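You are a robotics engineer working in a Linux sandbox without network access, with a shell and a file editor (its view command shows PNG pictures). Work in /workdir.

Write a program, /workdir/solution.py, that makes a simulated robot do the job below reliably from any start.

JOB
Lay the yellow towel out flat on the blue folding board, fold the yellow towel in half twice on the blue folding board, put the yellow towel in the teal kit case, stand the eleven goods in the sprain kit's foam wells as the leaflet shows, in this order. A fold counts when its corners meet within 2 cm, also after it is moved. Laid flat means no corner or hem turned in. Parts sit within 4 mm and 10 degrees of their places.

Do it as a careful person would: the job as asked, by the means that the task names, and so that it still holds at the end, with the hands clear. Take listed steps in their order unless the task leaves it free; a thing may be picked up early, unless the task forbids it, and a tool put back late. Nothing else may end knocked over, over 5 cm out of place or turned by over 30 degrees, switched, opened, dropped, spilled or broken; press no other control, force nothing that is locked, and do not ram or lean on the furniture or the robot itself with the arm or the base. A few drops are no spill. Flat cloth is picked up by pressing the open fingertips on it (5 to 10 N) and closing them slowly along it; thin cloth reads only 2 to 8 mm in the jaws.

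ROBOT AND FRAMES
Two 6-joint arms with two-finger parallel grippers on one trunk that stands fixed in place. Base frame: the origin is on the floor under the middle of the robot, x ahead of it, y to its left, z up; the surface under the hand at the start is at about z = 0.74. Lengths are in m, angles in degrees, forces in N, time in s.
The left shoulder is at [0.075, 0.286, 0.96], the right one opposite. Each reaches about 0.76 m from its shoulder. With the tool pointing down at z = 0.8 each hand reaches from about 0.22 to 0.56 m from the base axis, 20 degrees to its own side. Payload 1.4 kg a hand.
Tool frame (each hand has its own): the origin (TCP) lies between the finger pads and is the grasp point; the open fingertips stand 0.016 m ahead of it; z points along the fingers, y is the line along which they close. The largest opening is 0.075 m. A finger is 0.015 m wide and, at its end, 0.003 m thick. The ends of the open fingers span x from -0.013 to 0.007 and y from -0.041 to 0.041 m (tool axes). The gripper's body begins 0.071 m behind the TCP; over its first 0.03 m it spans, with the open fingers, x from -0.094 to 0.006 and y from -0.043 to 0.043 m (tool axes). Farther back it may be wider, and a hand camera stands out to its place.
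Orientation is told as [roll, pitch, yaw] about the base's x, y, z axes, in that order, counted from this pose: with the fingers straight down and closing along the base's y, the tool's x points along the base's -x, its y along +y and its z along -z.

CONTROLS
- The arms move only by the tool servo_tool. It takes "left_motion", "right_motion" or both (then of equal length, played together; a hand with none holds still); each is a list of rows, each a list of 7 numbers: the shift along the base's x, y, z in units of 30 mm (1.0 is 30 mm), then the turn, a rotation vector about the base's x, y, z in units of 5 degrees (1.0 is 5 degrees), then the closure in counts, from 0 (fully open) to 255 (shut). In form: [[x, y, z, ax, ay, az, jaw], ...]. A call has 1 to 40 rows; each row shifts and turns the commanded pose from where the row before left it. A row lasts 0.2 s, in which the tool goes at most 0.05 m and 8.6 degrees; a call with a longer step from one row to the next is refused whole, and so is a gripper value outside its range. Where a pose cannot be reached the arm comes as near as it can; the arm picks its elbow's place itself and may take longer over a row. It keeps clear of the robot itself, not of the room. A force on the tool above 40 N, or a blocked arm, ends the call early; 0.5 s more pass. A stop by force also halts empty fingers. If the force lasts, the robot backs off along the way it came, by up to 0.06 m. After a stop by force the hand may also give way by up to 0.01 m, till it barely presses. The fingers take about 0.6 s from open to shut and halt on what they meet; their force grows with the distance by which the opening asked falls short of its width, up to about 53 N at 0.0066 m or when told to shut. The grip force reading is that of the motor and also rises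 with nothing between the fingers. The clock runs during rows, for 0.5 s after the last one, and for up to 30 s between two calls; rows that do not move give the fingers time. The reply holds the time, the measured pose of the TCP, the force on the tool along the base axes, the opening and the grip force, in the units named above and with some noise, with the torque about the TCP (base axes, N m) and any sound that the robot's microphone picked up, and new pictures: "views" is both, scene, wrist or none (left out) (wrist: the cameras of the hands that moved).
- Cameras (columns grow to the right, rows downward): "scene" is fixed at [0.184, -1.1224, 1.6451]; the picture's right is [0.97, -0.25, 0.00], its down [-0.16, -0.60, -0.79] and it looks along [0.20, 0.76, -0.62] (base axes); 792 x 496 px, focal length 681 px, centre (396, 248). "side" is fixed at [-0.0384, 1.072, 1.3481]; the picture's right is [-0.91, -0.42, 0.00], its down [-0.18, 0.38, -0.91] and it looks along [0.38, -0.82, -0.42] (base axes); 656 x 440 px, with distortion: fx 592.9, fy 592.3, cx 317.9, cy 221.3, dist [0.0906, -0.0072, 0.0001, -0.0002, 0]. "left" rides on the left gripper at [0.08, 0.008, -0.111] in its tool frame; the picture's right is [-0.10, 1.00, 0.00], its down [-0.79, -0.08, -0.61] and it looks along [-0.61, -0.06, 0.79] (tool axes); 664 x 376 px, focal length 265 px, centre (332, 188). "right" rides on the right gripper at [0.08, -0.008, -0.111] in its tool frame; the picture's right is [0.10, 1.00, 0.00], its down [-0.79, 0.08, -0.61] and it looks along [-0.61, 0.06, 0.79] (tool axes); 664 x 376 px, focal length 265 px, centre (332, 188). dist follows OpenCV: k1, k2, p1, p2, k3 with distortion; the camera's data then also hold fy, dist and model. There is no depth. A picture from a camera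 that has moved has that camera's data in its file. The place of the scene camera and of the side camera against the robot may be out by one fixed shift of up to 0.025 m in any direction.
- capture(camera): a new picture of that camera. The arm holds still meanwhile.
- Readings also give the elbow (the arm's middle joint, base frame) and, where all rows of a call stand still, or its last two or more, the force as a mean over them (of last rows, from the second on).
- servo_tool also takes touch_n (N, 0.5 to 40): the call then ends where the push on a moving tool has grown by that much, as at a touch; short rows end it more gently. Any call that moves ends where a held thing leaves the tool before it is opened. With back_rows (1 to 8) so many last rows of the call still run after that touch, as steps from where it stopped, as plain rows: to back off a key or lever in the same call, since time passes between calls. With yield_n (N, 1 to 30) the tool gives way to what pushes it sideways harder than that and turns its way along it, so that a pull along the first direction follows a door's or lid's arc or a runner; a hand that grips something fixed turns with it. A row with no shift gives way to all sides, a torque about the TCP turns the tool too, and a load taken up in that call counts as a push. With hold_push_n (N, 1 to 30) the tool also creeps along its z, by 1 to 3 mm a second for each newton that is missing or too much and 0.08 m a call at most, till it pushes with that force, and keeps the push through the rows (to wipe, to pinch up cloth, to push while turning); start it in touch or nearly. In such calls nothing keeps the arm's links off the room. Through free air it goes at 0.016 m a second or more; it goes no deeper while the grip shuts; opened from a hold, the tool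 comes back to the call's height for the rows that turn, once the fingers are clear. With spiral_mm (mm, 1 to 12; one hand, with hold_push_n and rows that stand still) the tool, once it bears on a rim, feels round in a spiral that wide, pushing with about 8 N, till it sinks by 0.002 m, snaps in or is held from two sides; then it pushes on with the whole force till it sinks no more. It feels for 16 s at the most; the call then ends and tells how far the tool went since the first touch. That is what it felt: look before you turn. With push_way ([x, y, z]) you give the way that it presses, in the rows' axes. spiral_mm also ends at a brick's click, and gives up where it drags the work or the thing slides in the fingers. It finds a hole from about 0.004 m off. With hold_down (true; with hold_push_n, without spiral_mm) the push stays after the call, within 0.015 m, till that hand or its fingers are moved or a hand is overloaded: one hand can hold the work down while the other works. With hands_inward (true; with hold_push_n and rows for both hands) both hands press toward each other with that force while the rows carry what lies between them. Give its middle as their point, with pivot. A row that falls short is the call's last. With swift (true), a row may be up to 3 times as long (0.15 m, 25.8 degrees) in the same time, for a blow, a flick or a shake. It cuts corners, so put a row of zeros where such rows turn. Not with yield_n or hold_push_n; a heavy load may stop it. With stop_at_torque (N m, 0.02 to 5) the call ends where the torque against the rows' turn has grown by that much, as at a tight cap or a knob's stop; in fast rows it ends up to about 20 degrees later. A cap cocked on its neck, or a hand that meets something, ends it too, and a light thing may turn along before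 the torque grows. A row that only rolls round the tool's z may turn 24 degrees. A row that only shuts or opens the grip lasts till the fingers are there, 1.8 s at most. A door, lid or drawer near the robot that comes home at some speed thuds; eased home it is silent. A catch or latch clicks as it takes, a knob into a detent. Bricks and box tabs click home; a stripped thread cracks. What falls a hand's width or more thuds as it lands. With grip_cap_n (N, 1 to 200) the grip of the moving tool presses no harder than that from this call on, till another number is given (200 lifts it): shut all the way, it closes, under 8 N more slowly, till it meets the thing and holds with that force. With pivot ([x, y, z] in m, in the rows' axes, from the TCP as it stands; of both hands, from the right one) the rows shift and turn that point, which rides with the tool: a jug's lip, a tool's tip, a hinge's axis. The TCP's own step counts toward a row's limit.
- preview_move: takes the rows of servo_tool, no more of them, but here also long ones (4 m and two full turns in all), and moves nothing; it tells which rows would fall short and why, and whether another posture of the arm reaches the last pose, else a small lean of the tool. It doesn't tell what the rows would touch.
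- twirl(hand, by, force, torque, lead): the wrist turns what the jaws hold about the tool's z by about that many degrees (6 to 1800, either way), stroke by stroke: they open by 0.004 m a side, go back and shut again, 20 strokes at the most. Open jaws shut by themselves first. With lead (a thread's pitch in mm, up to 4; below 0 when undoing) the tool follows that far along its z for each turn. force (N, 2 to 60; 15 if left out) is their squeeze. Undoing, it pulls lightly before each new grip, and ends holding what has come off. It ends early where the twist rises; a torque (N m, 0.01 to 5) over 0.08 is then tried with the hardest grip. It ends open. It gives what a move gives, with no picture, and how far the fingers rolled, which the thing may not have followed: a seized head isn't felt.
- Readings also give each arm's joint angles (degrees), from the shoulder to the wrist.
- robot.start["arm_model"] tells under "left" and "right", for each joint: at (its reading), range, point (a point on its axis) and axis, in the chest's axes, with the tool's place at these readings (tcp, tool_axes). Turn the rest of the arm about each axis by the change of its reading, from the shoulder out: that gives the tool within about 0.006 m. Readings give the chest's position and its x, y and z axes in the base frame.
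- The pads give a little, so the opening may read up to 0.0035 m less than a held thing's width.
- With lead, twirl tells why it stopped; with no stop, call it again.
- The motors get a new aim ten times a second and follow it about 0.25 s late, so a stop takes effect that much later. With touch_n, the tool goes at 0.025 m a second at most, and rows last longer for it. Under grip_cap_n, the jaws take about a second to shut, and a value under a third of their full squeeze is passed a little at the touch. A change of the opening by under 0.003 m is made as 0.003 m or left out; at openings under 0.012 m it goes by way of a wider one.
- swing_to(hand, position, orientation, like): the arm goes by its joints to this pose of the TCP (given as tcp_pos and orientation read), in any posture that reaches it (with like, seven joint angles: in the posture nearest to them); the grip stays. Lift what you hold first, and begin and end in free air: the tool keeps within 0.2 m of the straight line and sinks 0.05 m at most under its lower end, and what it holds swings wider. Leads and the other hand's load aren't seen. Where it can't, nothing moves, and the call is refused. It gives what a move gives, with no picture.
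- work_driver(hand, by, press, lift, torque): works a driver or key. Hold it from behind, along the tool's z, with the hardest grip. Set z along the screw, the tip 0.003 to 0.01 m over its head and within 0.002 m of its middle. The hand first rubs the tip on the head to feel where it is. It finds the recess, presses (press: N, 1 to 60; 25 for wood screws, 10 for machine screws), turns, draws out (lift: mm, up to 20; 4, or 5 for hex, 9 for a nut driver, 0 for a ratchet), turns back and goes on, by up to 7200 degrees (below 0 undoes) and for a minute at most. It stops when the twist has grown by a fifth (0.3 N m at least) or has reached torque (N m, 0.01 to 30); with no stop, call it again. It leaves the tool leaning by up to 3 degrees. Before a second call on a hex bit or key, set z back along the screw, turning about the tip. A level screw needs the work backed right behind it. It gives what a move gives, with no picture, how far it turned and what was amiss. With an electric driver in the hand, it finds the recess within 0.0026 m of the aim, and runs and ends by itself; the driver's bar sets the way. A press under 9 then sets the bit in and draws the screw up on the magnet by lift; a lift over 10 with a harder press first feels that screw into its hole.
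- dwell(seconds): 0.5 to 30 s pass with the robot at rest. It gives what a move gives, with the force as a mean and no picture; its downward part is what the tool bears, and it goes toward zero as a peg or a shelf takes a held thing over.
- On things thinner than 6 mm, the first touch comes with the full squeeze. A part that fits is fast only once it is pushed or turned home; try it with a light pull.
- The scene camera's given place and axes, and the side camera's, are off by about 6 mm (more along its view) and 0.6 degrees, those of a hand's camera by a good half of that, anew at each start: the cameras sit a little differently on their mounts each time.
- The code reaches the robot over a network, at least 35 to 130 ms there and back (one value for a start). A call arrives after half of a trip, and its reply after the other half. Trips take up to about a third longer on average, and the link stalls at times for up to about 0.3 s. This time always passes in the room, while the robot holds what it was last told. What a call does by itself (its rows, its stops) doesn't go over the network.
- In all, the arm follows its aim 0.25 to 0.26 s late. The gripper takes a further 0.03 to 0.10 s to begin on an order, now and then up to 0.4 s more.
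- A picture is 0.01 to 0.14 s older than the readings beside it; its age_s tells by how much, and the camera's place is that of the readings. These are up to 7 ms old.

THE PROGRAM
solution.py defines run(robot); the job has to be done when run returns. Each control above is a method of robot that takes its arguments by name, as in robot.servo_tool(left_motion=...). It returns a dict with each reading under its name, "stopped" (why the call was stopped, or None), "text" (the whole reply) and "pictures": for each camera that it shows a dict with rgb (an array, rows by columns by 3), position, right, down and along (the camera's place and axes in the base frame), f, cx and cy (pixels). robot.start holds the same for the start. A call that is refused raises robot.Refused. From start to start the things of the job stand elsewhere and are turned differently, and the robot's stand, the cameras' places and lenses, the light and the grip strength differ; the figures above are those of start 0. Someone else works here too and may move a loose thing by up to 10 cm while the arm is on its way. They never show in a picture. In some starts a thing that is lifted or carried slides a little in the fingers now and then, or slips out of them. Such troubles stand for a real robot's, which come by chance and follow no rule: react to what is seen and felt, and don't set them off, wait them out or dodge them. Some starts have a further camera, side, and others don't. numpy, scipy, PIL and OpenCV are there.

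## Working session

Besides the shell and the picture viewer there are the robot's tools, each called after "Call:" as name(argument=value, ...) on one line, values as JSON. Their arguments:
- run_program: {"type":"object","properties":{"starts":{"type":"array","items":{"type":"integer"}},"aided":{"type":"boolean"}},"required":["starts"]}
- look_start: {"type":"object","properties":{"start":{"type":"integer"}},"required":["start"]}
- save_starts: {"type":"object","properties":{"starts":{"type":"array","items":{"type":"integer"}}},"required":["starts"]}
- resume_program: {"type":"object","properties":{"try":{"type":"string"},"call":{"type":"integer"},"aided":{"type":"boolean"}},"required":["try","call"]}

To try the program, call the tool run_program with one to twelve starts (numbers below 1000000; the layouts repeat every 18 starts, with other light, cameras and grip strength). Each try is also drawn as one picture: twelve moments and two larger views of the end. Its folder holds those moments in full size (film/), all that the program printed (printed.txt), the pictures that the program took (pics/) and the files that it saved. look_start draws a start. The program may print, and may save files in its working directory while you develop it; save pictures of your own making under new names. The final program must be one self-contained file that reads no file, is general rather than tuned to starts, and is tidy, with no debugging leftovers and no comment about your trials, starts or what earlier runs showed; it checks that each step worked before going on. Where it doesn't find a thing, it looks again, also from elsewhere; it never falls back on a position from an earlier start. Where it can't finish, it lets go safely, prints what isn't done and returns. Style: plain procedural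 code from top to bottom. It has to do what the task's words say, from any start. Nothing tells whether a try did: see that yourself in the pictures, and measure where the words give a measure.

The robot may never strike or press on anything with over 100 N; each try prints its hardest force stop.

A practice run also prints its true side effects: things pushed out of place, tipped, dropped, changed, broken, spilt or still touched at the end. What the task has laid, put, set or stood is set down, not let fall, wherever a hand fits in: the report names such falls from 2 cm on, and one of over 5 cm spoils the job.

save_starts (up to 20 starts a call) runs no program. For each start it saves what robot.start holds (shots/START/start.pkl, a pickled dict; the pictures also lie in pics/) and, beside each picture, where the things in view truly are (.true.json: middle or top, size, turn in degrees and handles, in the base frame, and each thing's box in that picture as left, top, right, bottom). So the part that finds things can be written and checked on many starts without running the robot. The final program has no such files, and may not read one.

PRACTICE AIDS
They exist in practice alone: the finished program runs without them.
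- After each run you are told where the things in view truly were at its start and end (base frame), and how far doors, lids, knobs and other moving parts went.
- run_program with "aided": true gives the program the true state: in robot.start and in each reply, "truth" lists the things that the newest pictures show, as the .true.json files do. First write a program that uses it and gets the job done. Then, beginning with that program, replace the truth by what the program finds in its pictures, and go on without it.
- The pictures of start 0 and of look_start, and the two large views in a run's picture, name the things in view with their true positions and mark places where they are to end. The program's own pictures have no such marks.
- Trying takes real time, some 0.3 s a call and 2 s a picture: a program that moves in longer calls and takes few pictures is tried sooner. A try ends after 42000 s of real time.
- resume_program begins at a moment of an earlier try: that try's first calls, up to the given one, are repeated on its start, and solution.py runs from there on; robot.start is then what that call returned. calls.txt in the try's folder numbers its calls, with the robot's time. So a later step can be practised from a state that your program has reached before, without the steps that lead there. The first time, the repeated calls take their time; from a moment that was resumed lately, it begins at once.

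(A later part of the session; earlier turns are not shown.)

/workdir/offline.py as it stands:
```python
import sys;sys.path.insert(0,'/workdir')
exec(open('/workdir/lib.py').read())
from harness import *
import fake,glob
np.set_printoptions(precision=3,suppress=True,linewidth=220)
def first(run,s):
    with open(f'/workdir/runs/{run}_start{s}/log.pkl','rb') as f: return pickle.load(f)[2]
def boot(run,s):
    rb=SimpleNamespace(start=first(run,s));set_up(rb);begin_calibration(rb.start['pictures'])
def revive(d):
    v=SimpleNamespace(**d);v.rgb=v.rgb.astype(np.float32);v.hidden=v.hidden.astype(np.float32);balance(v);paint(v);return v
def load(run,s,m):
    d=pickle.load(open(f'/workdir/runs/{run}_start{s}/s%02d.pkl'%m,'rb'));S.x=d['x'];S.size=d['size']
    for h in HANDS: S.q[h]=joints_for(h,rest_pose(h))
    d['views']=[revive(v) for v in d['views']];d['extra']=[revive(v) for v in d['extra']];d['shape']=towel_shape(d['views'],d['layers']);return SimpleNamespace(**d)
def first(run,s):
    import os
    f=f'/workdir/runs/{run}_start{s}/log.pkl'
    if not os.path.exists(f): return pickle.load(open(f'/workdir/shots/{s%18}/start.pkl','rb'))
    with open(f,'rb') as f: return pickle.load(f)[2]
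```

```bash
cd /workdir; cat src/c_move.py
```

```text
# ------------------------------------------------------------------------------------------------ motion
# The joints stick, so each one is aimed ahead of its goal by its friction. A small filter for each joint
# keeps track of that friction and of where the motors are aimed.

def jaw_count(width):
    return float(np.clip(255 * (1 - width / OPEN), 0, 255))


def rows_for(hand, path, widths, push):
    """Rows that lead the motors along a path of joint angles, and how far each joint last turns one way."""
    q, friction, rows, run = S.q[hand], S.friction[hand], [], np.zeros(6)
    give = push @ jacobian(hand, q) / STIFFNESS
    play = np.clip((inverse(hand, S.aim[hand]) - q) / friction, -1, 1)
    beyond = inverse(hand, S.aim[hand]) - q - play * friction
    for goal, width in zip(path, widths):
        play = np.clip(play + (goal - q) / (0.06 * DEG), -1, 1)
        run = np.where(run * (goal - q) >= 0, run, 0) + goal - q
        beyond = np.where(goal == q, beyond, give)
        q, last, S.aim[hand] = goal, S.aim[hand], forward(hand, goal + friction * play + beyond)
        turn = vector_of(S.aim[hand][1] @ last[1].T)
        rows.append([*(S.aim[hand][0] - last[0]) / 0.03, *turn / (5 * DEG), jaw_count(width)])
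    return np.array(rows), run


def learn_friction(hand, run, travel):
    aim, ways = inverse(hand, S.aim[hand]), np.sign(run)
    for j in np.flatnonzero(np.abs(run) > 0.3 * DEG):
        change = min(travel[j] / (15 * DEG), 1) + 0.05
        doubt = S.doubt[hand][j] + np.diag([1, 0.2]) * change * (0.2 * JOINT_FRICTION[j]) ** 2
        slope = np.array([1, ways[j]])
        gain = doubt @ slope / (slope @ doubt @ slope + (0.04 * DEG + 0.07 * JOINT_FRICTION[j]) ** 2)
        surprise = aim[j] - S.q[hand][j] - ways[j] * S.friction[hand][j]
        change = np.clip(gain[1] * surprise, -0.15 * JOINT_FRICTION[j], 0.15 * JOINT_FRICTION[j])
        S.friction[hand][j] = np.clip(S.friction[hand][j] + change, 0.5 * JOINT_FRICTION[j], 1.5 * JOINT_FRICTION[j])
        S.doubt[hand][j] = doubt - np.outer(gain, slope @ doubt)
        aim[j] -= gain[0] * surprise
    S.aim[hand] = forward(hand, aim)


def split_rows(rows):
    """The same motion, with every row that is too long for one step cut into parts."""
    sizes = np.max([np.maximum(norm(r[:, :3]) / 1.6, norm(r[:, 3:6]) / 1.65) for r in rows.values()], 0)
    parts = np.maximum(np.ceil(sizes), 1).astype(int)
    return {hand: np.repeat(r / np.c_[np.tile(parts[:, None], 6), np.ones(len(r))], parts, 0)
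            for hand, r in rows.items()}


def send(rows, **options):
    """Play rows for one hand or both; tells whether they ran to their end."""
    rows = split_rows(rows)
    for first in range(0, len(next(iter(rows.values()))), 40):
        motions = {hand + "_motion": r[first:first + 40].tolist() for hand, r in rows.items()}
        take_readings(S.robot.servo_tool(**motions, **options))
        if S.reply["stopped"] or "out of reach" in S.reply["text"]:
            return False
    return True


def stretched(q):
    """Whether an elbow is so straight that the hand keeps its height poorly."""
    return q[2] - STRAIGHT < 35 * DEG


def follow(paths, widths=None, free=True, pushes=None, **options):
    """Move one hand or both along paths of joint angles, with the openings and pushes that go with them."""
    rows, runs, before = {}, {}, S.q
    for hand, path in paths.items():
        width = np.broadcast_to((widths or {}).get(hand, S.jaw[hand]), len(path))
        rows[hand], runs[hand] = rows_for(hand, path, width, pushes[hand] if pushes else np.zeros(3))
        S.jaw[hand] = width[-1]
    done = send(rows, **options)
    for hand, run in runs.items():
        S.play[hand] = np.where(np.abs(run) > 0.3 * DEG, np.sign(run), S.play[hand])
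        if not done:
            S.aim[hand] = forward(hand, S.q[hand] + (0 if S.reply["stopped"] else S.friction[hand] * S.play[hand]))
        if not done or "hold_push_n" in options:
            S.doubt[hand][:, 0, 0] += (2 * DEG) ** 2
        elif free and not pushes and not stretched(S.q[hand]):
            learn_friction(hand, run, np.abs(S.q[hand] - before[hand]))
    return done


def pursue(paths, widths=None, **options):
    """Follow paths to their ends, going on where an arm only lags, and swerving where it comes too near the robot."""
    paths = {hand: np.array(path) for hand, path in paths.items()}
    widths = {hand: np.broadcast_to((widths or {}).get(hand, S.jaw[hand]), len(path)) for hand, path in paths.items()}
    for _ in range(5):
        if follow(paths, widths, **options):
            return True
        stop = S.reply["stopped"]
        if stop and "blocked" not in stop and "left the tool" not in stop:
            break
        if any(S.jaw[hand] == 0 and opening(hand) < 0.001 for hand in paths):
            break
        reached = sum(norm(path - S.q[hand]) for hand, path in paths.items()).argmin() + (not stop)
        if not stop and all(norm(forward(hand, path[-1])[0] - forward(hand, S.q[hand])[0]) < 0.02
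                            for hand, path in paths.items()):
            return True
        for hand, path in paths.items():
            paths[hand], widths[hand] = path[min(reached, len(path) - 1):], widths[hand][min(reached, len(path) - 1):]
            if "robot's body" in S.reply["text"]:
                fading = np.maximum(1 - np.arange(len(paths[hand])) / 8, 0)[:, None]
                paths[hand] = paths[hand] + fading * (np.linalg.pinv(jacobian(hand, S.q[hand])) @ [0.012, 0, 0])
    return False


def shares_of(length, stride, ease):
    """How far along a way each row ends; the last rows get shorter when easing out."""
    last = [step for step in (0.002, 0.006, 0.015) if ease and step < stride]
    while sum(last) >= length and last:
        last.pop()
    count = int(np.ceil((length - sum(last)) / stride + 1e-9))
    return np.cumsum([(length - sum(last)) / count + 1e-9] * count + last[::-1]) / (length + 1e-9 * count)


def way_between(hand, a, b):
    """The length of a move, in which turns of the tool and of the joints count as well."""
    turns = np.abs(joints_for(hand, b) - joints_for(hand, a)) * [0.3, 0.4, 0.35, 0.3, 0.3, 0.3]
    return max(norm(b[0] - a[0]), 0.3 * norm(vector_of(b[1] @ a[1].T)), turns.max())


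def paths_through(plans, stride):
    """Joint paths for one hand or both in straight lines through their poses, `stride` at most in each row."""
    now = {hand: tool_pose(hand) for hand in plans}
    paths = {hand: [] for hand in plans}
    legs = list(zip(*plans.values()))
    for poses, leg_stride in zip(legs, np.broadcast_to(stride, len(legs))):
        length = max(way_between(hand, now[hand], pose) for hand, pose in zip(plans, poses))
        for hand, pose in zip(plans, poses):
            shares = shares_of(length, leg_stride, poses is legs[-1])
            paths[hand] += [joints_for(hand, blend(now[hand], pose, share)) for share in shares]
            now[hand] = pose
    return paths


def glide(plans, stride=0.03, widths=None, **options):
    return follow(paths_through(plans, stride), widths, **options)


def settle(poses, within):
    """Aim again for as long as the hands stand too far beside their poses."""
    for _ in range(3):
        off = {hand: [pose] for hand, pose in poses.items() if norm((pose[0] - tool_pose(hand)[0])[:2]) > within}
        if not off or not glide(off, 0.01):
            break


def swing(poses, widths=None):
    """Move one hand or both through free air, each joint evenly."""
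    length = max(way_between(hand, tool_pose(hand), pose) for hand, pose in poses.items())
    shares = shares_of(length, 0.04, True)[:, None]
    return follow({hand: S.q[hand] + (joints_for(hand, pose) - S.q[hand]) * shares
                   for hand, pose in poses.items()}, widths)


def work_jaws(widths, **options):
    """Change the openings row by row while the hands stay where they are."""
    return follow({hand: [S.q[hand]] * len(widths[hand]) for hand in widths}, widths, **options)


def bear_down(hands, force):
    """Aim the motors so that the hands press straight down on what they touch, without sliding."""
    rows = {}
    for hand in hands:
        give = -force * jacobian(hand, S.q[hand])[2] / STIFFNESS + S.friction[hand] * np.eye(6)[1]
        last, S.aim[hand] = S.aim[hand], forward(hand, S.q[hand] + give)
        step = np.r_[(S.aim[hand][0] - last[0]) / 0.03, vector_of(S.aim[hand][1] @ last[1].T) / (5 * DEG)]
        rows[hand] = np.tile(np.r_[step / 3, jaw_count(S.jaw[hand])], (3, 1))
    send(rows)


def give_under(hand, push):
    """How far beyond what it touches a hand has to be aimed to push on that with a force."""
    slopes = jacobian(hand, S.q[hand])
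    return slopes @ (push @ slopes / STIFFNESS)


def shifted(pose, shift):
    return pose[0] + shift, pose[1]


def look(camera):
    picture = S.robot.capture(camera=camera)["pictures"][camera]
    if camera in HANDS:
        tcp, axes = read_pose(S.reply, camera)
        place, turn = S.mount[camera]
        S.mount[camera] = place + np.clip(axes.T @ (picture["position"] - tcp) - place, -7e-4, 7e-4) / 5, turn
    view = make_view(camera, picture)
    locate(view)
    if camera in HANDS:
        S.slack[camera] = view.slack[:6]
    return view


# ---------------------------------------------------------------------------------------- choosing poses

def strain_of(hand, q):
    """A cost for postures near the joints' ends or with a stretched elbow."""
    room = room_of(hand, q)
    return np.where(room > 1.5 * DEG, np.maximum(1 - room / (14 * DEG), 0) ** 2, np.inf)


def leaning(heading, toward, tilt, roll=0.0):
    """Tool axes that close across `heading`, rolled about it, with the fingers leaning toward another heading."""
    return rot_z(toward) @ rot_y(-tilt) @ rot_z(heading - toward) @ rot_x(roll) @ POINTING_DOWN


def hand_corners(hand, width):
    """Points that bound a hand and its camera, in the tool's axes, without the fingertips."""
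    finger = np.vstack([(FINGER[:8] + FINGER[4:12]) / 2, FINGER[4:]]) + [0, width / 2, 0]
    camera = S.mount[hand][0] + stack(*combinations(*[(-0.012, 0.012)] * 3))
    return np.vstack([finger, finger * [1, -1, 1], PALM, camera])


def furniture_gap(points):
    """The free distance from points down to the board or the case's rim, and ahead to the leaflet."""
    local = to_frame(S.x[CASE], points)
    over_case = (outside_box(local, CASE_HALF) < 0.008) & (outside_box(local - BAY_MIDDLE, BAY_HALF) > -0.006)
    ahead = S.x[BOARD][0] + BOARD_HALF[0] + 0.02 + 0.35 * (points[..., 2] - TABLE_Z) - points[..., 0]
    return np.minimum(points[..., 2] - np.where(over_case, RIM_Z, BOARD_Z), ahead).min(-1)


def easiest(hand, tip, axes, cost, width, other=None):
    """The easiest of these tool axes for having the fingertips at a point; gives the pose and its cost."""
    places = np.broadcast_to(tip - axes @ FINGERTIPS, axes.shape[:-1])
    q = joints_for(hand, (places, axes))
    cost = cost + 2 * strain_of(hand, q)
    best = np.argsort(cost)[:600]
    corners = placed(hand_corners(hand, width), (places[best], axes[best]))
    if other is not None:
        gap = arm_gap(hand, q[best], other)
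        cost[best] += np.where(gap > -0.04, np.minimum(gap / 0.03, 0) ** 2, np.inf)
    cost[best[(furniture_gap(corners) < 0.003) | (body_gap(hand, q[best]) < 0)]] = np.inf
    best = best[cost[best].argmin()]
    return (places[best], axes[best]), cost[best]


def pose_for_tip(hand, tip, heading, roll=0.0, tilt=10 * DEG):
    """The easiest pose with the fingertips at a point, closing about across a heading, and its cost."""
    turns, leans, tilts = combinations(np.arange(-90, 91, 10) * DEG, np.array([-25, 0, 25]) * DEG,
                                       np.arange(-45, 88, 3) * DEG)
    axes = leaning(heading + turns, bearing(hand, tip) + leans, tilts, roll)
    return easiest(hand, tip, axes, turns ** 2 + 0.3 * leans ** 2 + 0.7 * (tilts - tilt) ** 2, 0.03)


def tip_of(hand):
    tcp, axes = tool_pose(hand)
    return tcp + axes @ FINGERTIPS


def heading_now(hand):
    return heading_of(tool_pose(hand)[1][:, 1]) - np.pi / 2


def roll_now(hand):
    return np.arcsin(tool_pose(hand)[1][2, 1])


def sight_error(camera, points):
    """About how far off points on the table come out when seen from a camera's place."""
    sight = camera - points
    steep = np.maximum(sight[..., 2] / norm(sight), 0.05)
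    return np.hypot(0.0045 * norm(sight), 0.004 * np.sqrt(1 - steep ** 2)) / steep


def viewpoint(hand, points, lowest, tried, face=UP):
    """A pose from which a hand's camera sees many of the points closely and steeply, and a face not just edge-on."""
    middle = (points.min(0) + points.max(0)) / 2
    turns, tilts, distances, columns, rows = combinations(
        np.arange(-90, 91, 22.5) * DEG, np.arange(-24, 66, 8) * DEG, np.geomspace(0.17, 0.6, 9),
        [-0.6, 0, 0.6], [-0.45, -0.2])
    axes = attitude(bearing(hand, middle) + turns, tilts)
    place, turn = camera_mount(hand, S.x)
    cameras = middle - turned(axes @ turn, unit(stack(columns, rows, 1))) * distances[:, None]
    places = cameras - axes @ place
    q = joints_for(hand, (places, axes))
    fit = np.isfinite(strain_of(hand, q)) & (np.minimum(places[:, 2], cameras[:, 2] - 0.02) > lowest)
    fit &= (body_gap(hand, q) > 0.02) & (arm_gap(hand, q, S.q[OTHER[hand]]) > 0)
    fit &= np.all([norm(places - place) > 0.04 for place in tried], 0) & (np.abs(unit(cameras - middle) @ face) > 0.36)
    fit[fit] = furniture_gap(placed(hand_corners(hand, OPEN), (places[fit], axes[fit]))) > 0.025
    if not fit.any():
        raise Stuck("there is no place to look from")
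    axes, places, cameras, q = axes[fit], places[fit], cameras[fit, None], q[fit]
    local = (points - cameras) @ axes @ turn
    uv = S.lens[hand][1] + S.lens[hand][0] * local[..., :2] / np.maximum(local[..., 2:], 1e-3)
    hidden = grow(hand_outline(hand, OPEN), 6).astype(np.float32)
    seen = in_sight(SimpleNamespace(centre=S.lens[hand][1], hidden=hidden), uv) & (uv[..., 1] > 10)
    seen &= ~behind_beam(cameras, points)
    errors = np.where(seen, np.minimum(sight_error(cameras, points), 0.009), 0.012).mean(1)
    best = (errors / 0.002 + strain_of(hand, q) + 0.15 * np.abs(q - S.q[hand]).max(1)).argmin()
    return places[best], axes[best]


def arm_balls(hand, q):
    """The centres of balls that roughly cover an arm: its forearm, its wrist, its hand and its camera."""
    elbow, joint, centre, tcp, axes = arm_points(hand, q)
    links = [elbow + (joint - elbow) * share for share in (0, 0.25, 0.5, 0.75, 1)] + [centre]
    parts = [(-0.044, 0, -0.115), (-0.044, 0, -0.06), (-0.01, 0.04, -0.015), (-0.01, -0.04, -0.015), S.mount[hand][0]]
    return np.stack(links + [tcp + axes @ part for part in parts], -2)


def arm_gap(hand, q, other_q):
    """How much closer an arm in these postures may come to the other arm with room to spare."""
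    radii = np.array([0.12, 0.12, 0.11, 0.1, 0.1, 0.1, 0.085, 0.085, 0.055, 0.055, 0.045])
    apart = norm(arm_balls(hand, q)[..., None, :] - arm_balls(OTHER[hand], other_q))
    return (apart - radii - radii[:, None]).min((-1, -2))


def body_gap(hand, q):
    """How much closer a hand in these postures may come to the robot's beam, post and shoulder."""
    centres, radii = arm_balls(hand, q)[..., 5:, :], np.array([0.06, 0.055, 0.068, 0.03, 0.03, 0.042])
    shoulder = centres - S.base[hand]
    shoulder[..., 2] = np.maximum(shoulder[..., 2] - 0.05, 0)
    gaps = [outside_box(centres - BEAM_MIDDLE, BEAM_HALF), norm(centres[..., :2]) - 0.05, norm(shoulder) - 0.056]
    return (np.min(gaps, 0) - radii).min(-1)


def rest_pose(hand):
    heading = 40 * DEG * SIDE[hand]
    return at_height(S.base[hand][:2] + 0.27 * direction(heading), 1.02), attitude(heading, 10 * DEG)


def travel(hand, pose, width=None):
    """Go to a pose through free air, first rising if the hand is low; tells whether it got there."""
    if tool_pose(hand)[0][2] < BOARD_Z + 0.08:
        glide({hand: [shifted(tool_pose(hand), (BOARD_Z + 0.11 - tool_pose(hand)[0][2]) * UP)]})
    return swing({hand: pose}, None if width is None else {hand: width})


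def park(hand):
    """Take a hand out of the way, moving the other one first if that hinders it."""
    if norm(tool_pose(hand)[0] - rest_pose(hand)[0]) > 0.03 and not travel(hand, rest_pose(hand), OPEN):
        for each in (OTHER[hand], hand):
            travel(each, rest_pose(each), OPEN)


def look_at(hand, points, lowest, tried):
    """A picture of some points from a place that has not been tried yet."""
    pose = viewpoint(hand, points, lowest, tried)
    tried.append(pose[0])
    travel(hand, pose, 0 if S.held else OPEN)
    return look(hand)


def patch(middle, half):
    return level_grid(middle, half, np.min(half) / 3).reshape(-1, 2)


def find_case(hand):
    """Make sure of the case's place with a hand's camera."""
    tried = []
    for _ in range(4):
        view = look_at(hand, at_height(from_frame(S.x[CASE], patch((0, 0), CASE_HALF + 0.02)), RIM_Z), 0.93, tried)
        if not view.case_seen:
            with suppress(Stuck):
                yaws = S.x[CASE][2] + np.arange(-60, 61, 5) * DEG
                S.x[CASE] = rough_place([view, look("scene")], CASE_HALF, FOAM_Z, "teal", yaws)
                S.cov[CASE, CASE] += np.diag([0.02, 0.02, 0.1]) ** 2
                locate(view)
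        if view.case_seen:
            return view
    raise Stuck("the case is not to be found")
```

```bash
cd /workdir; cat src/b_sight.py
```

```text
# ---------------------------------------------------------------------------------------------- pictures

FULL = 251


def sample(image, uv):
    """Bilinear values of an image at pixel positions."""
    flat = (uv.reshape(-1, 2) - 0.5).clip(-9, 9999).astype(np.float32)
    count = len(flat)
    grid = np.resize(flat, (count // 512 + 1, 512, 2)) if count else np.zeros((1, 1, 2), np.float32)
    values = cv2.remap(image.astype(np.float32, copy=False), grid, None, cv2.INTER_LINEAR,
                       borderMode=cv2.BORDER_REPLICATE)
    return values.reshape(-1, *image.shape[2:])[:count].reshape(uv.shape[:-1] + image.shape[2:])


def project(view, points):
    local = (points - view.pose[0]) @ view.pose[1]
    return view.centre + view.f * local[..., :2] / np.maximum(local[..., 2:], 1e-3)


def rays(view, uv):
    return at_height((uv - view.centre) / view.f, 1.0) @ view.pose[1].T


def on_level(view, uv, z):
    """Where the rays through these pixels meet a height."""
    ray = rays(view, uv)
    return view.pose[0] + ray * ((z - view.pose[0][2]) / np.minimum(ray[..., 2], -1e-3))[..., None]


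def in_sight(view, uv):
    """Which pixel positions lie in the picture and are not hidden by the camera's own hand."""
    inside = (uv > 1).all(-1) & (uv < 2 * view.centre - 1).all(-1)
    return inside & (sample(view.hidden, uv) == 0)


def behind_beam(camera, points):
    """Which points the robot's own beam hides from a camera's place."""
    low, high = ((BEAM_MIDDLE + side * BEAM_HALF - camera) / (points - camera + 1e-9) for side in (-1, 1))
    return np.maximum(np.minimum(low, high).max(-1), 0) < np.minimum(np.maximum(low, high).min(-1), 1)


def pixels_of(mask):
    return np.argwhere(mask)[:, ::-1] + 0.5


def grow(mask, pixels):
    disc = cv2.getStructuringElement(cv2.MORPH_ELLIPSE, (2 * abs(pixels) + 1,) * 2)
    return (cv2.dilate if pixels > 0 else cv2.erode)(mask.astype(np.uint8), disc) > 0


def table_pixels(view, middle, half):
    """The colours of the nearly white pixels that show a part of the table."""
    uv = np.mgrid[2:2 * view.centre[0]:4, 2:2 * view.centre[1]:4].reshape(2, -1).T
    rgb = sample(view.smooth, uv[outside_box(on_level(view, uv, TABLE_Z)[:, :2] - middle, half) < 0])
    return rgb[(np.abs(np.log(rgb / rgb[:, 1:2]) - [0, 0, -0.1]) < [0.2, 1, 0.24]).all(1) & (rgb[:, 1] > 70)]


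def balance(view):
    """Take a picture's colours against the table's; what is overexposed counts as near to that as it may be."""
    view.smooth = cv2.GaussianBlur(view.rgb, (0, 0), 0.7) + 2
    near, whole = table_pixels(view, [0.38, 0.05], [0.18, 0.45]), table_pixels(view, [0.5, 0], [0.3, 0.6])
    near = near[near.max(1, initial=0) < FULL]
    near = near[np.argsort(near[:, 1])[len(near) // 2:]]
    S.tints[view.camera] = np.vstack([S.tints.get(view.camera, [1, 1, 0.9]), near / near[:, 1:2]])[:20000]
    light = np.percentile(whole[:, 1], 87) if len(whole) > 50 else S.light.get(view.camera, 210)
    light = np.clip(light, *S.light.setdefault(view.camera, light) * np.array([0.7, 1.4]))
    shade = view.smooth / np.float32(light * np.percentile(S.tints[view.camera], 30, 0))
    view.shade = np.where(view.smooth > FULL, shade.max(2, keepdims=True), shade)


def hand_outline(hand, width):
    """The part of a wrist picture that the hand hides at an opening."""
    camera = SimpleNamespace(pose=camera_mount(hand, S.x), f=S.lens[hand][0], centre=S.lens[hand][1])
    mask = np.zeros((2 * camera.centre[::-1]).astype(int), np.uint8)
    parts = [(FINGER + [0, width / 2, 0]) * [1, side, 1] for side in (1, -1)] + [PALM]
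    for part in parts:
        for first in range(0, len(part) - 4, 4):
            cv2.fillConvexPoly(mask, cv2.convexHull(project(camera, part[first:first + 8]).astype(np.int32)), 1)
    return grow(mask, 4 if hand in S.fingers_seen else 12).astype(np.float32)


def paint(view):
    """Sort a view's pixels by their colours."""
    red, green, blue = np.moveaxis(view.shade, 2, 0)
    view.warm, view.cool, view.light = np.log(red / green), np.log(blue / green), green
    warm, cool = view.warm, view.cool
    view.blue = (cool > 0.27) & (warm > -0.33) & (warm < 0) & (green > 0.15) & (green < 0.7)
    view.teal = (warm < -0.3) & (cool > 0.04) & (cool < 0.3) & (green > 0.2)
    view.yellow = (cool < -0.25) & (warm > -0.06) & (warm < 0.2) & (green > 0.1)
    view.bare = (np.abs(warm - 0.02) < 0.13) & (cool > -0.25) & (cool < 0.09) & (green > 0.33)
    view.pale = (np.abs(warm) < 0.12) & (np.abs(cool) < 0.16) & (green > 0.55)
    view.foamy, view.likeness = np.minimum(1.3 * red - 0.3 * green, 0.5), {}


def make_view(camera, picture):
    """A picture with its camera's pose and its colours taken against the table's."""
    view = SimpleNamespace(camera=camera, f=picture["f"], centre=np.array([picture["cx"], picture["cy"]]))
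    view.rgb = picture["rgb"].astype(np.float32)
    if camera in HANDS:
        place, axes = given_pose(picture)
        axes = axes @ S.mount[camera][1].T
        view.q, view.play = inverse(camera, (place - axes @ S.mount[camera][0], axes)), S.play[camera].copy()
        view.hidden = hand_outline(camera, opening(camera))
    else:
        view.hidden = np.zeros(view.rgb.shape[:2], np.float32)
    view.slack = np.zeros(SLACK.size)
    view.pose = camera_pose(view, S.x, view.slack)
    balance(view)
    paint(view)
    if camera in HANDS and camera not in S.fingers_seen and opening(camera) > 0.07:
        see_fingers(view)
        view.pose = camera_pose(view, S.x, view.slack)
    uv = np.mgrid[2:2 * view.centre[0]:4, 2:2 * view.centre[1]:4].T
    beam = grow(behind_beam(view.pose[0], view.pose[0] + 2 * rays(view, uv)), 1).astype(np.float32)
    view.hidden = np.maximum(view.hidden, cv2.resize(beam, view.hidden.shape[::-1]))
    return view


def level_grid(middle, half, step):
    """Points of a level grid; rows run along x and columns along y."""
    x, y = (np.arange(-h, h + step / 2, step) for h in np.broadcast_to(half, 2))
    return np.stack(np.meshgrid(x, y, indexing="ij"), -1) + np.asarray(middle)[:2]


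# ------------------------------------------------------------------------------------------- calibration
# One Kalman filter holds the places of the board and the case, each arm's joint errors and camera mount,
# and the scene camera's error. Every picture of the board's or the case's edges refines it.

BOARD, CASE = slice(0, 3), slice(3, 6)
PART = {"left": slice(6, 28), "right": slice(28, 50), "scene": slice(50, 56)}
OFFSET, BACKLASH, DROOP, SHIFT = slice(0, 6), slice(6, 12), 12, slice(13, 16)
MOUNT_TURN, MOUNT_SHIFT = slice(16, 19), slice(19, 22)
ARM_MEAN = np.r_[np.zeros(6), np.array([-0.05, -0.05, 0, -0.2, -0.15, -0.25, 0.6]) * DEG, np.zeros(9)]
ARM_SPREAD = np.r_[np.array([0.7, 0.7, 0.7, 3.5, 2.5, 4, 0.1, 0.1, 0.15, 0.2, 0.2, 0.2, 0.5]) * DEG,
                   [0.005] * 3, [0.45 * DEG] * 3, [0.004] * 3]
SCENE_SPREAD = np.r_[[0.7 * DEG] * 3, [0.016] * 3]
SLACK = np.r_[np.array([0.1, 0.12, 0.15, 0.25, 0.25, 0.25]) * DEG, [0.0007] * 3]
FINGER = np.array([[x, y, z] for z, low, thick in ((0.016, -0.006, 0.003), (-0.013, -0.026, 0.011),
                                                   (-0.04, -0.07, 0.026), (-0.062, -0.094, 0.028))
                   for x, y in ((0.007, 0), (0.005, thick), (low, 0), (low, 0.003))])
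PALM = np.array([[x, y, z] for z, y0 in ((-0.057, 0.036), (-0.072, 0.046), (-0.1, 0.046))
                 for x in (0.006, -0.094) for y in (-y0, y0)])
FINGER_EDGES = np.array([[(-0.023, 0.0002, -0.008), (-0.010, 0.0002, 0.010)],
                         [(0.0058, 0.0008, 0.0156), (0.0058, 0.0022, 0.0156)],
                         [(0.006, 0.0036, 0.013), (0.006, 0.0068, -0.006)]])


def joint_errors(part, q, play):
    droop = part[DROOP] * np.cos(q[..., 1:4].sum(-1, keepdims=True)) * np.eye(6)[3]
    return part[OFFSET] + part[BACKLASH] * play + droop


def real_pose(hand, part, q, play, slack):
    tcp, axes = forward(hand, q + joint_errors(part, q, play) + slack)
    return tcp + part[SHIFT], axes


def camera_mount(hand, x):
    part = x[PART[hand]]
    return S.mount[hand][0] + part[MOUNT_SHIFT], turn_of(part[MOUNT_TURN]) @ S.mount[hand][1]


def camera_pose(view, x, slack):
    part = x[PART[view.camera]]
    if view.camera not in HANDS:
        place, axes = S.mount[view.camera]
        return place + part[3:], turn_of(part[:3]) @ axes
    tcp, axes = real_pose(view.camera, part, view.q, view.play, slack[:6])
    place, turn = camera_mount(view.camera, x)
    return tcp + axes @ place + slack[6:], axes @ turn


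def given_pose(picture):
    axes = Rotation.from_matrix(np.c_[picture["right"], picture["down"], picture["along"]]).as_matrix()
    return np.array(picture["position"]), axes


def rectangle_edges(middle, half, count, extent):
    """Points and outward normals along a rectangle's sides."""
    along = np.linspace(-extent, extent, count)[:, None]
    normals = np.array([[1, 0], [-1, 0], [0, 1], [0, -1]])
    points = [middle + (normal + along * normal[::-1]) * half for normal in normals]
    return np.vstack(points), np.repeat(normals, count, 0)


def well_edges(kind, middle):
    if kind == "box":
        return rectangle_edges(middle, BOX_HALF + WELL_PLAY, 5, 0.7)
    count = 14 if kind == "vial" else 24
    normals = direction(np.arange(count) * 2 * np.pi / count)
    return middle + normals * (GOODS[kind][0] + WELL_PLAY), normals


def picture_normals(view, points, normals):
    """Pixel positions of points on level edges, and the edges' outward normals in the picture."""
    uv = project(view, points)
    along = unit(project(view, points + 0.001 * np.cross(UP, normals)) - uv)
    across = np.stack([along[:, 1], -along[:, 0]], 1)
    return uv, across * np.sign(((project(view, points + 0.001 * normals) - uv) * across).sum(1))[:, None]


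def edge_facing(view, points, normals):
    """Above zero where a level edge's normal points away from the camera."""
    sight = points - view.pose[0]
    return (sight[:, :2] * normals[:, :2]).sum(1) / np.abs(sight[:, 2])


def find_rise(profiles, steps):
    """Place and size of the steepest rise in each profile."""
    slope = profiles[:, 2:] - profiles[:, :-2]
    best, rows = slope[:, 1:-1].argmax(1) + 1, np.arange(len(slope))
    before, peak, after = slope[rows, best - 1], slope[rows, best], slope[rows, best + 1]
    shift = np.clip((before - after) / (2 * (before - 2 * peak + after) - 1e-9), -1, 1)
    return steps[best + 1] + shift * (steps[1] - steps[0]), peak


def outline_matches(view, frame, x, reach):
    """Pixels where the board's or the case's colour meets the table, each with the nearest model point."""
    half, top, colour = (BOARD_HALF, BOARD_Z, view.blue) if frame is BOARD else (CASE_HALF, RIM_Z, view.teal)
    table = grow(grow(view.bare, -2), 2)
    patches = ndimage.label(~table & (view.hidden == 0))[0]
    within = project(view, at_height(from_frame(x[frame], level_grid((0, 0), 0.8 * half, 0.02)), top))
    within = within[in_sight(view, within) & (sample(colour, within) > 0.5)].astype(int)
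    counts = np.bincount(patches[within[:, 1], within[:, 0]], minlength=patches.max() + 1)
    colour = colour & (counts > 0.15 * len(within))[patches]
    border = grow(grow(colour, -1) if frame is BOARD else colour, 3) & ~table & grow(table, 1)
    uv = pixels_of(border & (view.hidden == 0))
    local = to_frame(x[frame], on_level(view, uv, top))
    keep = np.flatnonzero(np.abs(outside_box(local, half)) < reach)
    keep = keep[::len(keep) // 120 + 1]
    uv, local = uv[keep], local[keep]
    side = np.eye(2)[(np.abs(local) - half).argmax(1)]
    normals = side * np.sign(local)
    local = local * (1 - side) + normals * half
    normals = at_height(normals, 0.0) @ rot_z(x[frame][2]).T
    points = at_height(from_frame(x[frame], local), top)
    points[edge_facing(view, points, normals) < 0, 2] = TABLE_Z + 0.001
    return at_height(local, points[:, 2]), uv, picture_normals(view, points, normals)[1], len(uv)


def rim_matches(view, frame, x, reach):
    """The sharp edges near the board's outline, or near the far side of the case's rim."""
    half, top = (BOARD_HALF, BOARD_Z) if frame is BOARD else (CASE_HALF, RIM_Z)
    local, normals = rectangle_edges(0, half, *((30, 0.96) if frame is BOARD else (16, 0.85)))
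    normals = at_height(normals, 0.0) @ rot_z(x[frame][2]).T
    points = at_height(from_frame(x[frame], local), top)
    near = edge_facing(view, points, normals) < 0.03
    points[near, 2] = TABLE_Z + 0.001
    uv, across = picture_normals(view, points, normals)
    steps = np.arange(-reach - 1.5, reach + 1.6, 0.5)
    lines = uv[:, None] + steps[:, None] * across[:, None]
    usable = in_sight(view, lines).all(1) & (sample(view.covered, uv) == 0) & ~(near & (frame is CASE))
    usable &= (sample(view.yellow, lines).max(1) == 0) & (sample(view.pale, lines[:, -1]) > 0.5)
    usable &= sample(view.pale, lines[:, 0]) < 0.5
    offset, size = find_rise(sample(view.shade[..., 0], lines), steps)
    good = usable & (size > 0.05) & (np.abs(offset) < reach)
    return at_height(local, points[:, 2])[good], (uv + across * offset[:, None])[good], across[good], usable.sum()


def well_matches(view, frame, x, reach, slide=0):
    """The edges of the empty wells, after sliding their pattern by up to `slide` pixels to its best fit."""
    parts = [well_edges(*WELLS[i]) for i in range(len(WELLS)) if i not in S.filled or len(S.filled) == len(WELLS)]
    local, normals = (np.vstack(p) for p in zip(*parts))
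    points = at_height(from_frame(x[frame], local), FOAM_Z)
    uv, across = picture_normals(view, points, at_height(normals, 0.0) @ rot_z(x[frame][2]).T)
    clear = sample(view.covered, uv) == 0
    if slide:
        spots = uv[clear] + level_grid((0, 0), slide, 1.5).reshape(-1, 1, 2)
        rise = sample(view.foamy, spots + 2.5 * across[clear]) - sample(view.foamy, spots - 2.5 * across[clear])
        votes = (np.clip(rise, -0.1, 0.1) * in_sight(view, spots)).sum(1)
        uv = uv + level_grid((0, 0), slide, 1.5).reshape(-1, 2)[votes.argmax()]
    steps = np.arange(-reach - 1.5, reach + 1.6, 0.5)
    lines = uv[:, None] + steps[:, None] * across[:, None]
    profiles = sample(view.foamy, lines)
    usable = clear & in_sight(view, lines).all(1) & (sample(view.yellow, lines).max(1) == 0)
    offset, size = find_rise(profiles, steps)
    good = usable & (size > 0.02) & (np.abs(offset) < reach)
    return at_height(local, FOAM_Z)[good], (uv + across * offset[:, None])[good], across[good], usable.sum()


def silhouette(view, good):
    """The pixels that a good covers, or would cover if nothing stood before it."""
    points = good.foot + outline_points(good.kind) @ good.axes.T
    mask = np.zeros(view.rgb.shape[:2], np.uint8)
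    if ((points - view.pose[0]) @ view.pose[1][:, 2]).min() > 0.01:
        cv2.fillConvexPoly(mask, cv2.convexHull((16 * project(view, points) - 8).astype(np.int32)), 1, shift=4)
    return mask > 0


def edge_rows(view, frame, x, matches):
    """Pixel misfits of matched edge points, with their slopes by the thing's place and the camera's motion."""
    local, uv, across, _ = matches
    points = at_height(from_frame(x[frame], local), local[:, 2])
    seen = project(view, points)
    depth = (points - view.pose[0]) @ view.pose[1][:, 2]
    slope = np.c_[across * view.f, -(across * (seen - view.centre)).sum(1)] @ view.pose[1].T / depth[:, None]
    by_place = np.c_[slope[:, :2], np.cross(points - at_height(x[frame], 0.0), slope)[:, 2]]
    by_camera = -np.c_[np.cross(points - view.pose[0], slope), slope]
    return ((seen - uv) * across).sum(1), by_place, by_camera


def camera_slopes(view, z):
    """How the camera turns and shifts with each entry of the state and the slack."""
    size = len(S.x)
    slopes = np.zeros((6, len(z)))
    for i in [*range(size)[PART[view.camera]], *range(size, len(z))]:
        nudged = z + 1e-5 * (np.arange(len(z)) == i)
        place, axes = camera_pose(view, nudged[:size], nudged[size:])
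        turn = axes @ view.pose[1].T
        slopes[:, i] = np.r_[turn[2, 1], turn[0, 2], turn[1, 0], place - view.pose[0]] / 1e-5
    return slopes


def fit_view(view, stages, case_spread, looseness):
    """Fit the state to a picture; gives the new state, its information and the share of edges that agree."""
    size = len(S.x)
    spread = S.cov.copy()
    spread[CASE, CASE] += np.diag(np.square([case_spread, case_spread, 5 * case_spread]))
    prior = np.diag(np.r_[np.zeros(size), (SLACK * looseness) ** -2.0])
    prior[:size, :size] = np.linalg.inv(spread)
    start = np.r_[S.x, np.zeros(SLACK.size)]
    z = start.copy()
    view.pose = camera_pose(view, z[:size], z[size:])
    for noise, searches in stages:
        matches = [(frame, search(view, frame, z, *limits)) for search, frame, *limits in searches]
        slopes = camera_slopes(view, z)
        for _ in range(3):
            information, pull, agree = prior.copy(), prior @ (start - z), []
            for frame, found in matches:
                misfit, by_place, by_camera = edge_rows(view, frame, z, found)
                rows = by_camera @ slopes
                rows[:, frame] = by_place
                weight = 1 / (1 + (misfit / noise) ** 2) / (2.5 * noise) ** 2
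                information += rows.T * weight @ rows
                pull -= rows.T @ (weight * misfit)
                agree.append(((np.abs(misfit) < 0.8).sum(), found[3]))
            z = z + np.linalg.solve(information, pull)
            view.pose = camera_pose(view, z[:size], z[size:])
    return z, information, np.array(agree), (z - start) @ prior @ (z - start)


def outline_stage(reach, noise):
    return noise, [(outline_matches, frame, reach) for frame in (BOARD, CASE)]


def edge_stage(reach, noise, slide=0):
    return noise, [(rim_matches, BOARD, reach), (rim_matches, CASE, reach), (well_matches, CASE, reach, slide)]


FINE_FIT = [edge_stage(4, 1.5, 9), edge_stage(3, 1), edge_stage(2.5, 0.5), edge_stage(2, 0.4)]
NEAR_FIT = [outline_stage(0.03, 6), outline_stage(0.015, 2), edge_stage(4, 2, 15)] + FINE_FIT
WIDE_FIT = [outline_stage(0.09, 25), outline_stage(0.06, 12), outline_stage(0.04, 6)] + NEAR_FIT


def locate(view):
    """Refine the view's pose and the calibration by the edges in it; tells whether they agreed."""
    size = len(S.x)
    view.located = view.case_seen = False
    view.covered = grow(sum((silhouette(view, good) for good in S.goods), view.hidden) > 0, 5).astype(np.float32)
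    tries = [(FINE_FIT, 0.0002, 1)] * (view.camera in S.known)
    tries += [(WIDE_FIT, 0.0002, 1), (NEAR_FIT, 0.003, 1), (WIDE_FIT, 0.03, 1), (WIDE_FIT, 0.0002, 12)]
    for stages, case_spread, looseness in tries:
        z, information, agree, surprise = fit_view(view, stages, case_spread, looseness)
        if agree[:, 0].sum() >= 25 and (agree[:, 0] >= 0.65 * agree[:, 1] - 8).all() and surprise < 45:
            S.x, S.cov = z[:size], np.linalg.inv(information)[:size, :size]
            view.slack, view.located, view.case_seen = z[size:], True, agree[1:, 0].sum() >= 30
            S.known.add(view.camera)
            break
    view.pose = camera_pose(view, S.x, view.slack)
    return view.located


def finger_pixels(view, x):
    """Points on the fingertips' outlines in a wrist picture, with their outward normals."""
    camera = SimpleNamespace(pose=camera_mount(view.camera, x), f=view.f, centre=view.centre)
    points, normals = [], []
    for side in (1, -1):
        for a, b in project(camera, (FINGER_EDGES + [0, opening(view.camera) / 2, 0]) * [1, side, 1]):
            points.append(np.linspace(a, b, 6))
            normals.append(np.tile(side * unit(b - a)[::-1] * [1, -1], (6, 1)))
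    return np.vstack(points), np.vstack(normals)


def see_fingers(view):
    """Refine a hand camera's mount by where the empty fingers show in its picture."""
    bright = np.log(np.minimum(view.shade.max(2), 0.5))
    uv, across = finger_pixels(view, S.x)
    slides = level_grid((0, 0), 15, 1.0).reshape(-1, 1, 2)
    rise = sample(bright, uv + slides + 2 * across) - sample(bright, uv + slides - 2 * across)
    steps = np.arange(-5, 5.1, 0.5)
    uv = uv + slides[np.clip(rise, -0.3, 0.3).sum(1).argmax()]
    offset, size = find_rise(sample(view.shade.max(2), uv[:, None] + steps[:, None] * across[:, None]), steps)
    seen, good = uv + across * offset[:, None], (size > 0.015) & (np.abs(offset) < 3.5)
    slopes = [finger_pixels(view, S.x + 1e-5 * nudge)[0] for nudge in np.eye(len(S.x))[PART[view.camera]][-6:]]
    uv = finger_pixels(view, S.x)[0]
    rows = np.zeros((len(uv), len(S.x)))
    rows[:, PART[view.camera]][:, -6:] = ((np.array(slopes) - uv) * across).sum(2).T / 1e-5
    misfit, weight = ((seen - uv) * across).sum(1), good / 1.2 ** 2
    for _ in range(4):
        cov = np.linalg.inv(np.linalg.inv(S.cov) + rows.T * weight @ rows)
        change = cov @ rows.T @ (weight * misfit)
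        left = misfit - rows @ change
        weight = good / (1 + (left / 0.5) ** 2) / 1.2 ** 2
    if ((np.abs(left) < 0.8) & good).reshape(6, 6).mean(1).min() > 0.6:
        S.x, S.cov = S.x + change, cov
        S.fingers_seen.add(view.camera)
        view.hidden = hand_outline(view.camera, opening(view.camera))


def rough_place(views, half, top, colour, yaws):
    """Slide the outline of the board or the case over the colours seen on the table."""
    step = 0.01
    grid = level_grid((0.5, 0), (0.6, 0.9), step)
    own, bare, dark = np.zeros((3,) + grid.shape[:2], np.float32)
    for view in views:
        uv = project(view, at_height(grid, top))
        own += sample(getattr(view, colour), uv) * in_sight(view, uv)
        bare += sample(view.pale, uv) * in_sight(view, uv)
        dark += sample((view.light < 0.5) & ~view.blue & ~view.teal & ~view.yellow, uv) * in_sight(view, uv)
        bare += sample(view.blue & (colour != "blue"), uv) * in_sight(view, uv)
    best = (-np.inf,)
    for yaw in yaws:
        local = to_frame(np.array([0, 0, yaw]), level_grid((0, 0), 0.32, step))
        distance = outside_box(local, half)
        inside, around = distance < 0, (distance >= 0) & (distance < 0.04)
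        foam = inside & (local[..., 0] > BAY_MIDDLE[0] + BAY_HALF[0]) & (colour == "teal")
        score = cv2.filter2D(own, -1, (inside - 0.7 * foam - around).astype(np.float32))
        score += cv2.filter2D(bare, -1, (0.3 * around - inside).astype(np.float32))
        score += cv2.filter2D(dark, -1, 0.4 * foam.astype(np.float32))
        cell = np.unravel_index(score.argmax(), score.shape)
        best = max(best, (score[cell], *grid[cell], yaw))
    if best[0] < 100:
        raise Stuck("the board or the case is not to be seen")
    return np.array(best[1:])


def begin_calibration(pictures):
    S.mount, S.lens, S.tints, S.light, S.known, S.fingers_seen, S.filled = {}, {}, {}, {}, set(), set(), set()
    S.slack, S.goods, S.held = {hand: np.zeros(6) for hand in HANDS}, [], None
    for camera in PART:
        picture = pictures[camera]
        place, axes = given_pose(picture)
        tcp, tool = read_pose(S.reply, camera) if camera in HANDS else (np.zeros(3), np.eye(3))
        S.mount[camera] = tool.T @ (place - tcp), tool.T @ axes
        S.lens[camera] = picture["f"], np.array([picture["cx"], picture["cy"]])
    S.x = np.r_[np.zeros(6), ARM_MEAN, ARM_MEAN, np.zeros(6)]
    root = np.diag(np.r_[[0.05, 0.05, 0.15] * 2, ARM_SPREAD, ARM_SPREAD, SCENE_SPREAD])
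    for hand in HANDS:
        root[PART[hand], PART[hand]][SHIFT, OFFSET] = -jacobian(hand, HOME) * ARM_SPREAD[OFFSET]
    S.cov = root @ root.T
    views = [make_view(camera, pictures[camera]) for camera in ("scene", "left", "right")]
    S.x[BOARD] = rough_place(views, BOARD_HALF, BOARD_Z, "blue", np.arange(-40, 41, 5) * DEG)
    S.x[CASE] = rough_place(views, CASE_HALF, FOAM_Z, "teal", np.arange(-180, 180, 5) * DEG)
    for view in views:
        locate(view)
    return views
```

```bash
cd /workdir; cat gooddev.py exp35.py gl.py; cat solution.py; cat dev_stub.py; for s in 787 693 715; do echo == $s; cat runs/035_start$s/printed.txt | head -20; done
```

```text
# dev wrappers for the goods
DEVG=SimpleNamespace(n=0,case=None,limit=205*60)
def T_case(): return [t for t in (S.robot.truth or []) if t['name']=='teal kit case' and 'centre' in t]
def mine(p): return at_height(from_frame(np.r_[S.x[CASE][:2],S.x[BOARD][2]],np.array(p[:2])-DEVG.case),p[2])
def mm(v): return str((np.asarray(v)*1000).round().astype(int).tolist()).replace(', ',',')
def W(*a): print(*a,end=' ',file=F,flush=True)
def true_of(good,within=.03):
    if DEVG.case is None: return None
    c=middle_of(good);T=[t for t in S.robot.truth if t['name'].endswith(good.kind) and norm(mine(t['centre'])-c)<within]
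    return min(T,key=lambda t:norm(mine(t['centre'])-c)) if T else None
def err(good,within=.03):
    t=true_of(good,within);return '?' if t is None else mm(middle_of(good)-mine(t['centre']))+'%d/%d'%(np.arccos(min(good.axes[2,2],1))/DEG,t['tilt'])
@wrapper('look_at_goods')
def _(old):
    view=old();DEVG.n+=1;f=sys._getframe(2);tag=f.f_code.co_name
    if T_case(): DEVG.case=np.array(T_case()[0]['centre'][:2])
    pickle.dump(dict(view=slim(view),tag=tag,T=S.robot.truth,x=S.x,goods=S.goods,target=S.held,tool=tool_pose('right'),width=opening('right'),filled=S.filled,case_seen=view.case_seen,call=S.robot.n),open('g%03d.pkl'%DEVG.n,'wb'));return view
@wrapper('see_goods')
def _(old,view,fallen=()):
    before=list(S.goods);old(view,fallen);new=[g for g in S.goods if not any(g is b for b in before)];gone=[g for g in before if not any(g is b for b in S.goods)]
    if not S.handled: W('s%d+%d'%(DEVG.n,len(new)));new=[g for g in new if DEVG.case is not None and true_of(g,.008) is None]
    for g in new: W('NEW%d'%DEVG.n,g.kind,mm(g.foot[:2]),err(g),'m%.2f'%g.match)
    for g in gone: W('GONE%d'%DEVG.n,g.kind,mm(g.foot[:2]),err(g))
@wrapper('plan_for')
def _(old,index):
    if time.time()-S.robot.t0>DEVG.limit: raise Stuck('dev time')
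    p=old(index);W('\n%d%s%s t%d c%.1f g%d #%d'%(index,p.good.kind[:3],'*' if p.index is None else '',np.arccos(-p.take[1][2,2])/DEG*np.sign(p.take[1][2,0]),p.cost,DEVG.n+1,S.robot.n));DEVG.good=p.good;return p
@wrapper('work_jaws')
def _(old,widths,**k):
    if 'grip_cap_n' in k: g=DEVG.good;W('see',err(g))
    r=old(widths,**k)
    if 'grip_cap_n' in k: W('w%.0f'%(opening('right')*1000))
    return r
@wrapper('look_in_hand')
def _(old):
    h=S.held.hold;v=old();W('|%d%d%s'%(v.located,v.case_seen,'' if S.held.hold is not h else 'NOFIT'),err(S.held));return v
@wrapper('has_entered')
def _(old,good,index):
    r=old(good,index);W('in' if r else 'OUT'+mm(good.foot-well_place(index).foot));return r
@wrapper('check_seated')
def _(old,good,view):
    n=DEVG.n;old(good,view);last=len(S.filled)==11 and DEVG.__dict__.get('full');DEVG.full=len(S.filled)==11
    if not last or DEVG.n>n or good.well is None: W('=>',good.kind[:3] if last else '','ok' if good.well is not None else 'LOOSE','+%d'%(DEVG.n-n) if DEVG.n>n else '',err(good),'t%d r%d'%(S.reply['clock'],(time.time()-S.robot.t0)/60))
@wrapper('follow')
def _(old,*a,**k):
    r=old(*a,**k)
    if not r and 'hold_push_n' not in k: W('{#%d %s}'%(S.robot.n,(S.reply['stopped'] or '')[15:70] or re.findall(r'\(row \d+: ([^;]*); short by ([\d.]+)',S.reply['text'])[:1]))
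    return r
def _init(self,*a): Exception.__init__(self,*a);W('MISSED(%s)'%a[0])
Missed.__init__=_init
def knock(kind):
    S.search,S.handled,S.missed,S.failed,S.looked_from=np.array([.4,-.3]),False,[],[],[];park('left');find_case('right');find_goods()
    p=min((plan_move(g) for g in S.goods if g.kind==kind),key=lambda p:p.cost);DEVG.good=g=p.good;take(p);spots,c=free_spots(g);rng=np.random.default_rng(start_no())
    turns=(rot_z(HEADINGS[::2])[:,None]@rot_y(np.array([72*DEG]))[0]@rot_z(HEADINGS[::4])).reshape(-1,3,3)
    feet=spots[:,None]+.035*UP-(turns@(half_size(kind)*UP))
    cost=c[:,None]+hold_costs(g,SimpleNamespace(foot=feet,axes=turns),g.hold,.006)+rng.random(feet.shape[:2])+10*((turns@g.hold[1])[:,2,1])**2
    i,j=np.unravel_index(cost.argmin(),cost.shape);W('knock',cost.min())
    cross_over(pose_at(SimpleNamespace(foot=feet[i,j],axes=turns[j]),g.hold),0);work_jaws({'right':[.07]*4});S.held=None;S.goods=[]
    glide({'right':[shifted(tool_pose('right'),.06*UP)]});cross_over(rest_pose('right'),OPEN)
    old=globals()['find_goods']
    def f(): S.handled=True;globals()['find_goods']=old;old()
    globals()['find_goods']=f
# goods only, layout 13: repeated grips on the far box, with and without learning at full stretch
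EXP=SimpleNamespace(round=0,tries=0,skip=False,on=False)
DEVG.limit=60*60
@wrapper('pack_towel')
def _(old): pass
def vials(): return ''.join('!%s'%mm(t['centre']) for t in S.robot.truth or [] if t['name'].endswith('vial') and t['tilt']>20)
@wrapper('cross_over')
def _(old,pose,width):
    r=old(pose,width)
    if stretched(S.q['right']): W('H'+mm(tool_pose('right')[0]-pose[0]))
    return r
@wrapper('glide')
def _(old,plans,*a,**k):
    r=old(plans,*a,**k)
    if 'right' in plans and stretched(S.q['right']): W('G'+mm(tool_pose('right')[0]-plans['right'][-1][0]))
    return r
@wrapper('take')
def _(old,plan):
    EXP.on=plan.good.kind=='box' and plan.good.foot[0]>.74
    if not EXP.on: return old(plan)
    EXP.tries+=1;old(plan)
    W('GOT',EXP.tries,vials());EXP.tries=0;EXP.round+=1
    if EXP.round<3:
        good=S.held;EXP.on=False;release();vars(good).update(vars(resting('box',middle_of(good)[:2],heading_of(good.axes[:,0]),0)),distance=np.inf);S.looked_from.clear();S.missed.clear()
        forget(good);S.search=good.foot[:2];find_goods();W(vials())
        raise Missed('again')
# offline access to the goods pictures of a run
exec(open('/workdir/offline.py').read())
def recs(run,s,tag=None):
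    for f in sorted(glob.glob(f'/workdir/runs/{run}_start{s}/g*.pkl')):
        d=SimpleNamespace(**pickle.load(open(f,'rb')));d.n=int(f[-7:-4])
        if tag is None or d.tag in tag.split(): yield d
def crop(d,point,half,size=200,img=None):
    v=SimpleNamespace(**d.view) if isinstance(d.view,dict) else d.view;uv=project(v,point);r=max(half*v.f/norm(point-v.pose[0]),12)
    return cv2.resize(cv2.getRectSubPix((v.rgb if img is None else img).astype(np.float32),(int(2*r),int(2*r)),tuple((uv-.5).tolist())),(size,size),interpolation=cv2.INTER_CUBIC).clip(0,255).astype(np.uint8)
def sheet(ims,cols):
    ims=ims+[ims[0]*0]*(-len(ims)%cols);cv2.imwrite('/workdir/tmp/a.png',np.vstack([np.hstack(ims[i:i+cols]) for i in range(0,len(ims),cols)])[...,::-1])
STARTS22=[0,1,2,3,4,6,7,9,10,14,16,17]
def truths(d,case=[None]):
    """true goods of a record in my frame"""
    c=[t for t in d.T if t['name']=='teal kit case' and 'centre' in t]
    if c: case[0]=np.array(c[0]['centre'][:2])
    out=[]
    for t in d.T:
        k=t['name'].split()[-1]
        if k in GOODS and case[0] is not None:
            p=at_height(from_frame(np.r_[d.x[CASE][:2],d.x[BOARD][2]],np.array(t['centre'][:2])-case[0]),t['centre'][2])
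            out.append(SimpleNamespace(kind=k,foot=p-GOODS[k][1]/2*UP,axes=rot_z((t['yaw']+90)*DEG+d.x[BOARD][2]),tilt=t['tilt'],centre=p,t=t))
    return out
import sys,os;sys.path.insert(0,'/workdir')
for f in ('lib','devlib','towdev','gooddev','exp35'): exec(open('/workdir/%s.py'%f).read())
job=run
def run(robot):
    try: job(Rec(robot));P('\nDONE')
    except Exception: P(traceback.format_exc()[-500:])
import sys,os;sys.path.insert(0,'/workdir')
for f in ('lib','devlib','towdev','gooddev'): exec(open('/workdir/%s.py'%f).read())
job=run
def run(robot):
    try: job(Rec(robot));P('\nDONE')
    except Exception: P(traceback.format_exc()[-500:])
== 787
Not done: standing the goods in their wells (there is no place to look from).
== 693
Not done: standing the goods in their wells (the case is not to be found).
== 715
Not done: standing the goods in their wells (there is no way to take the box).
```

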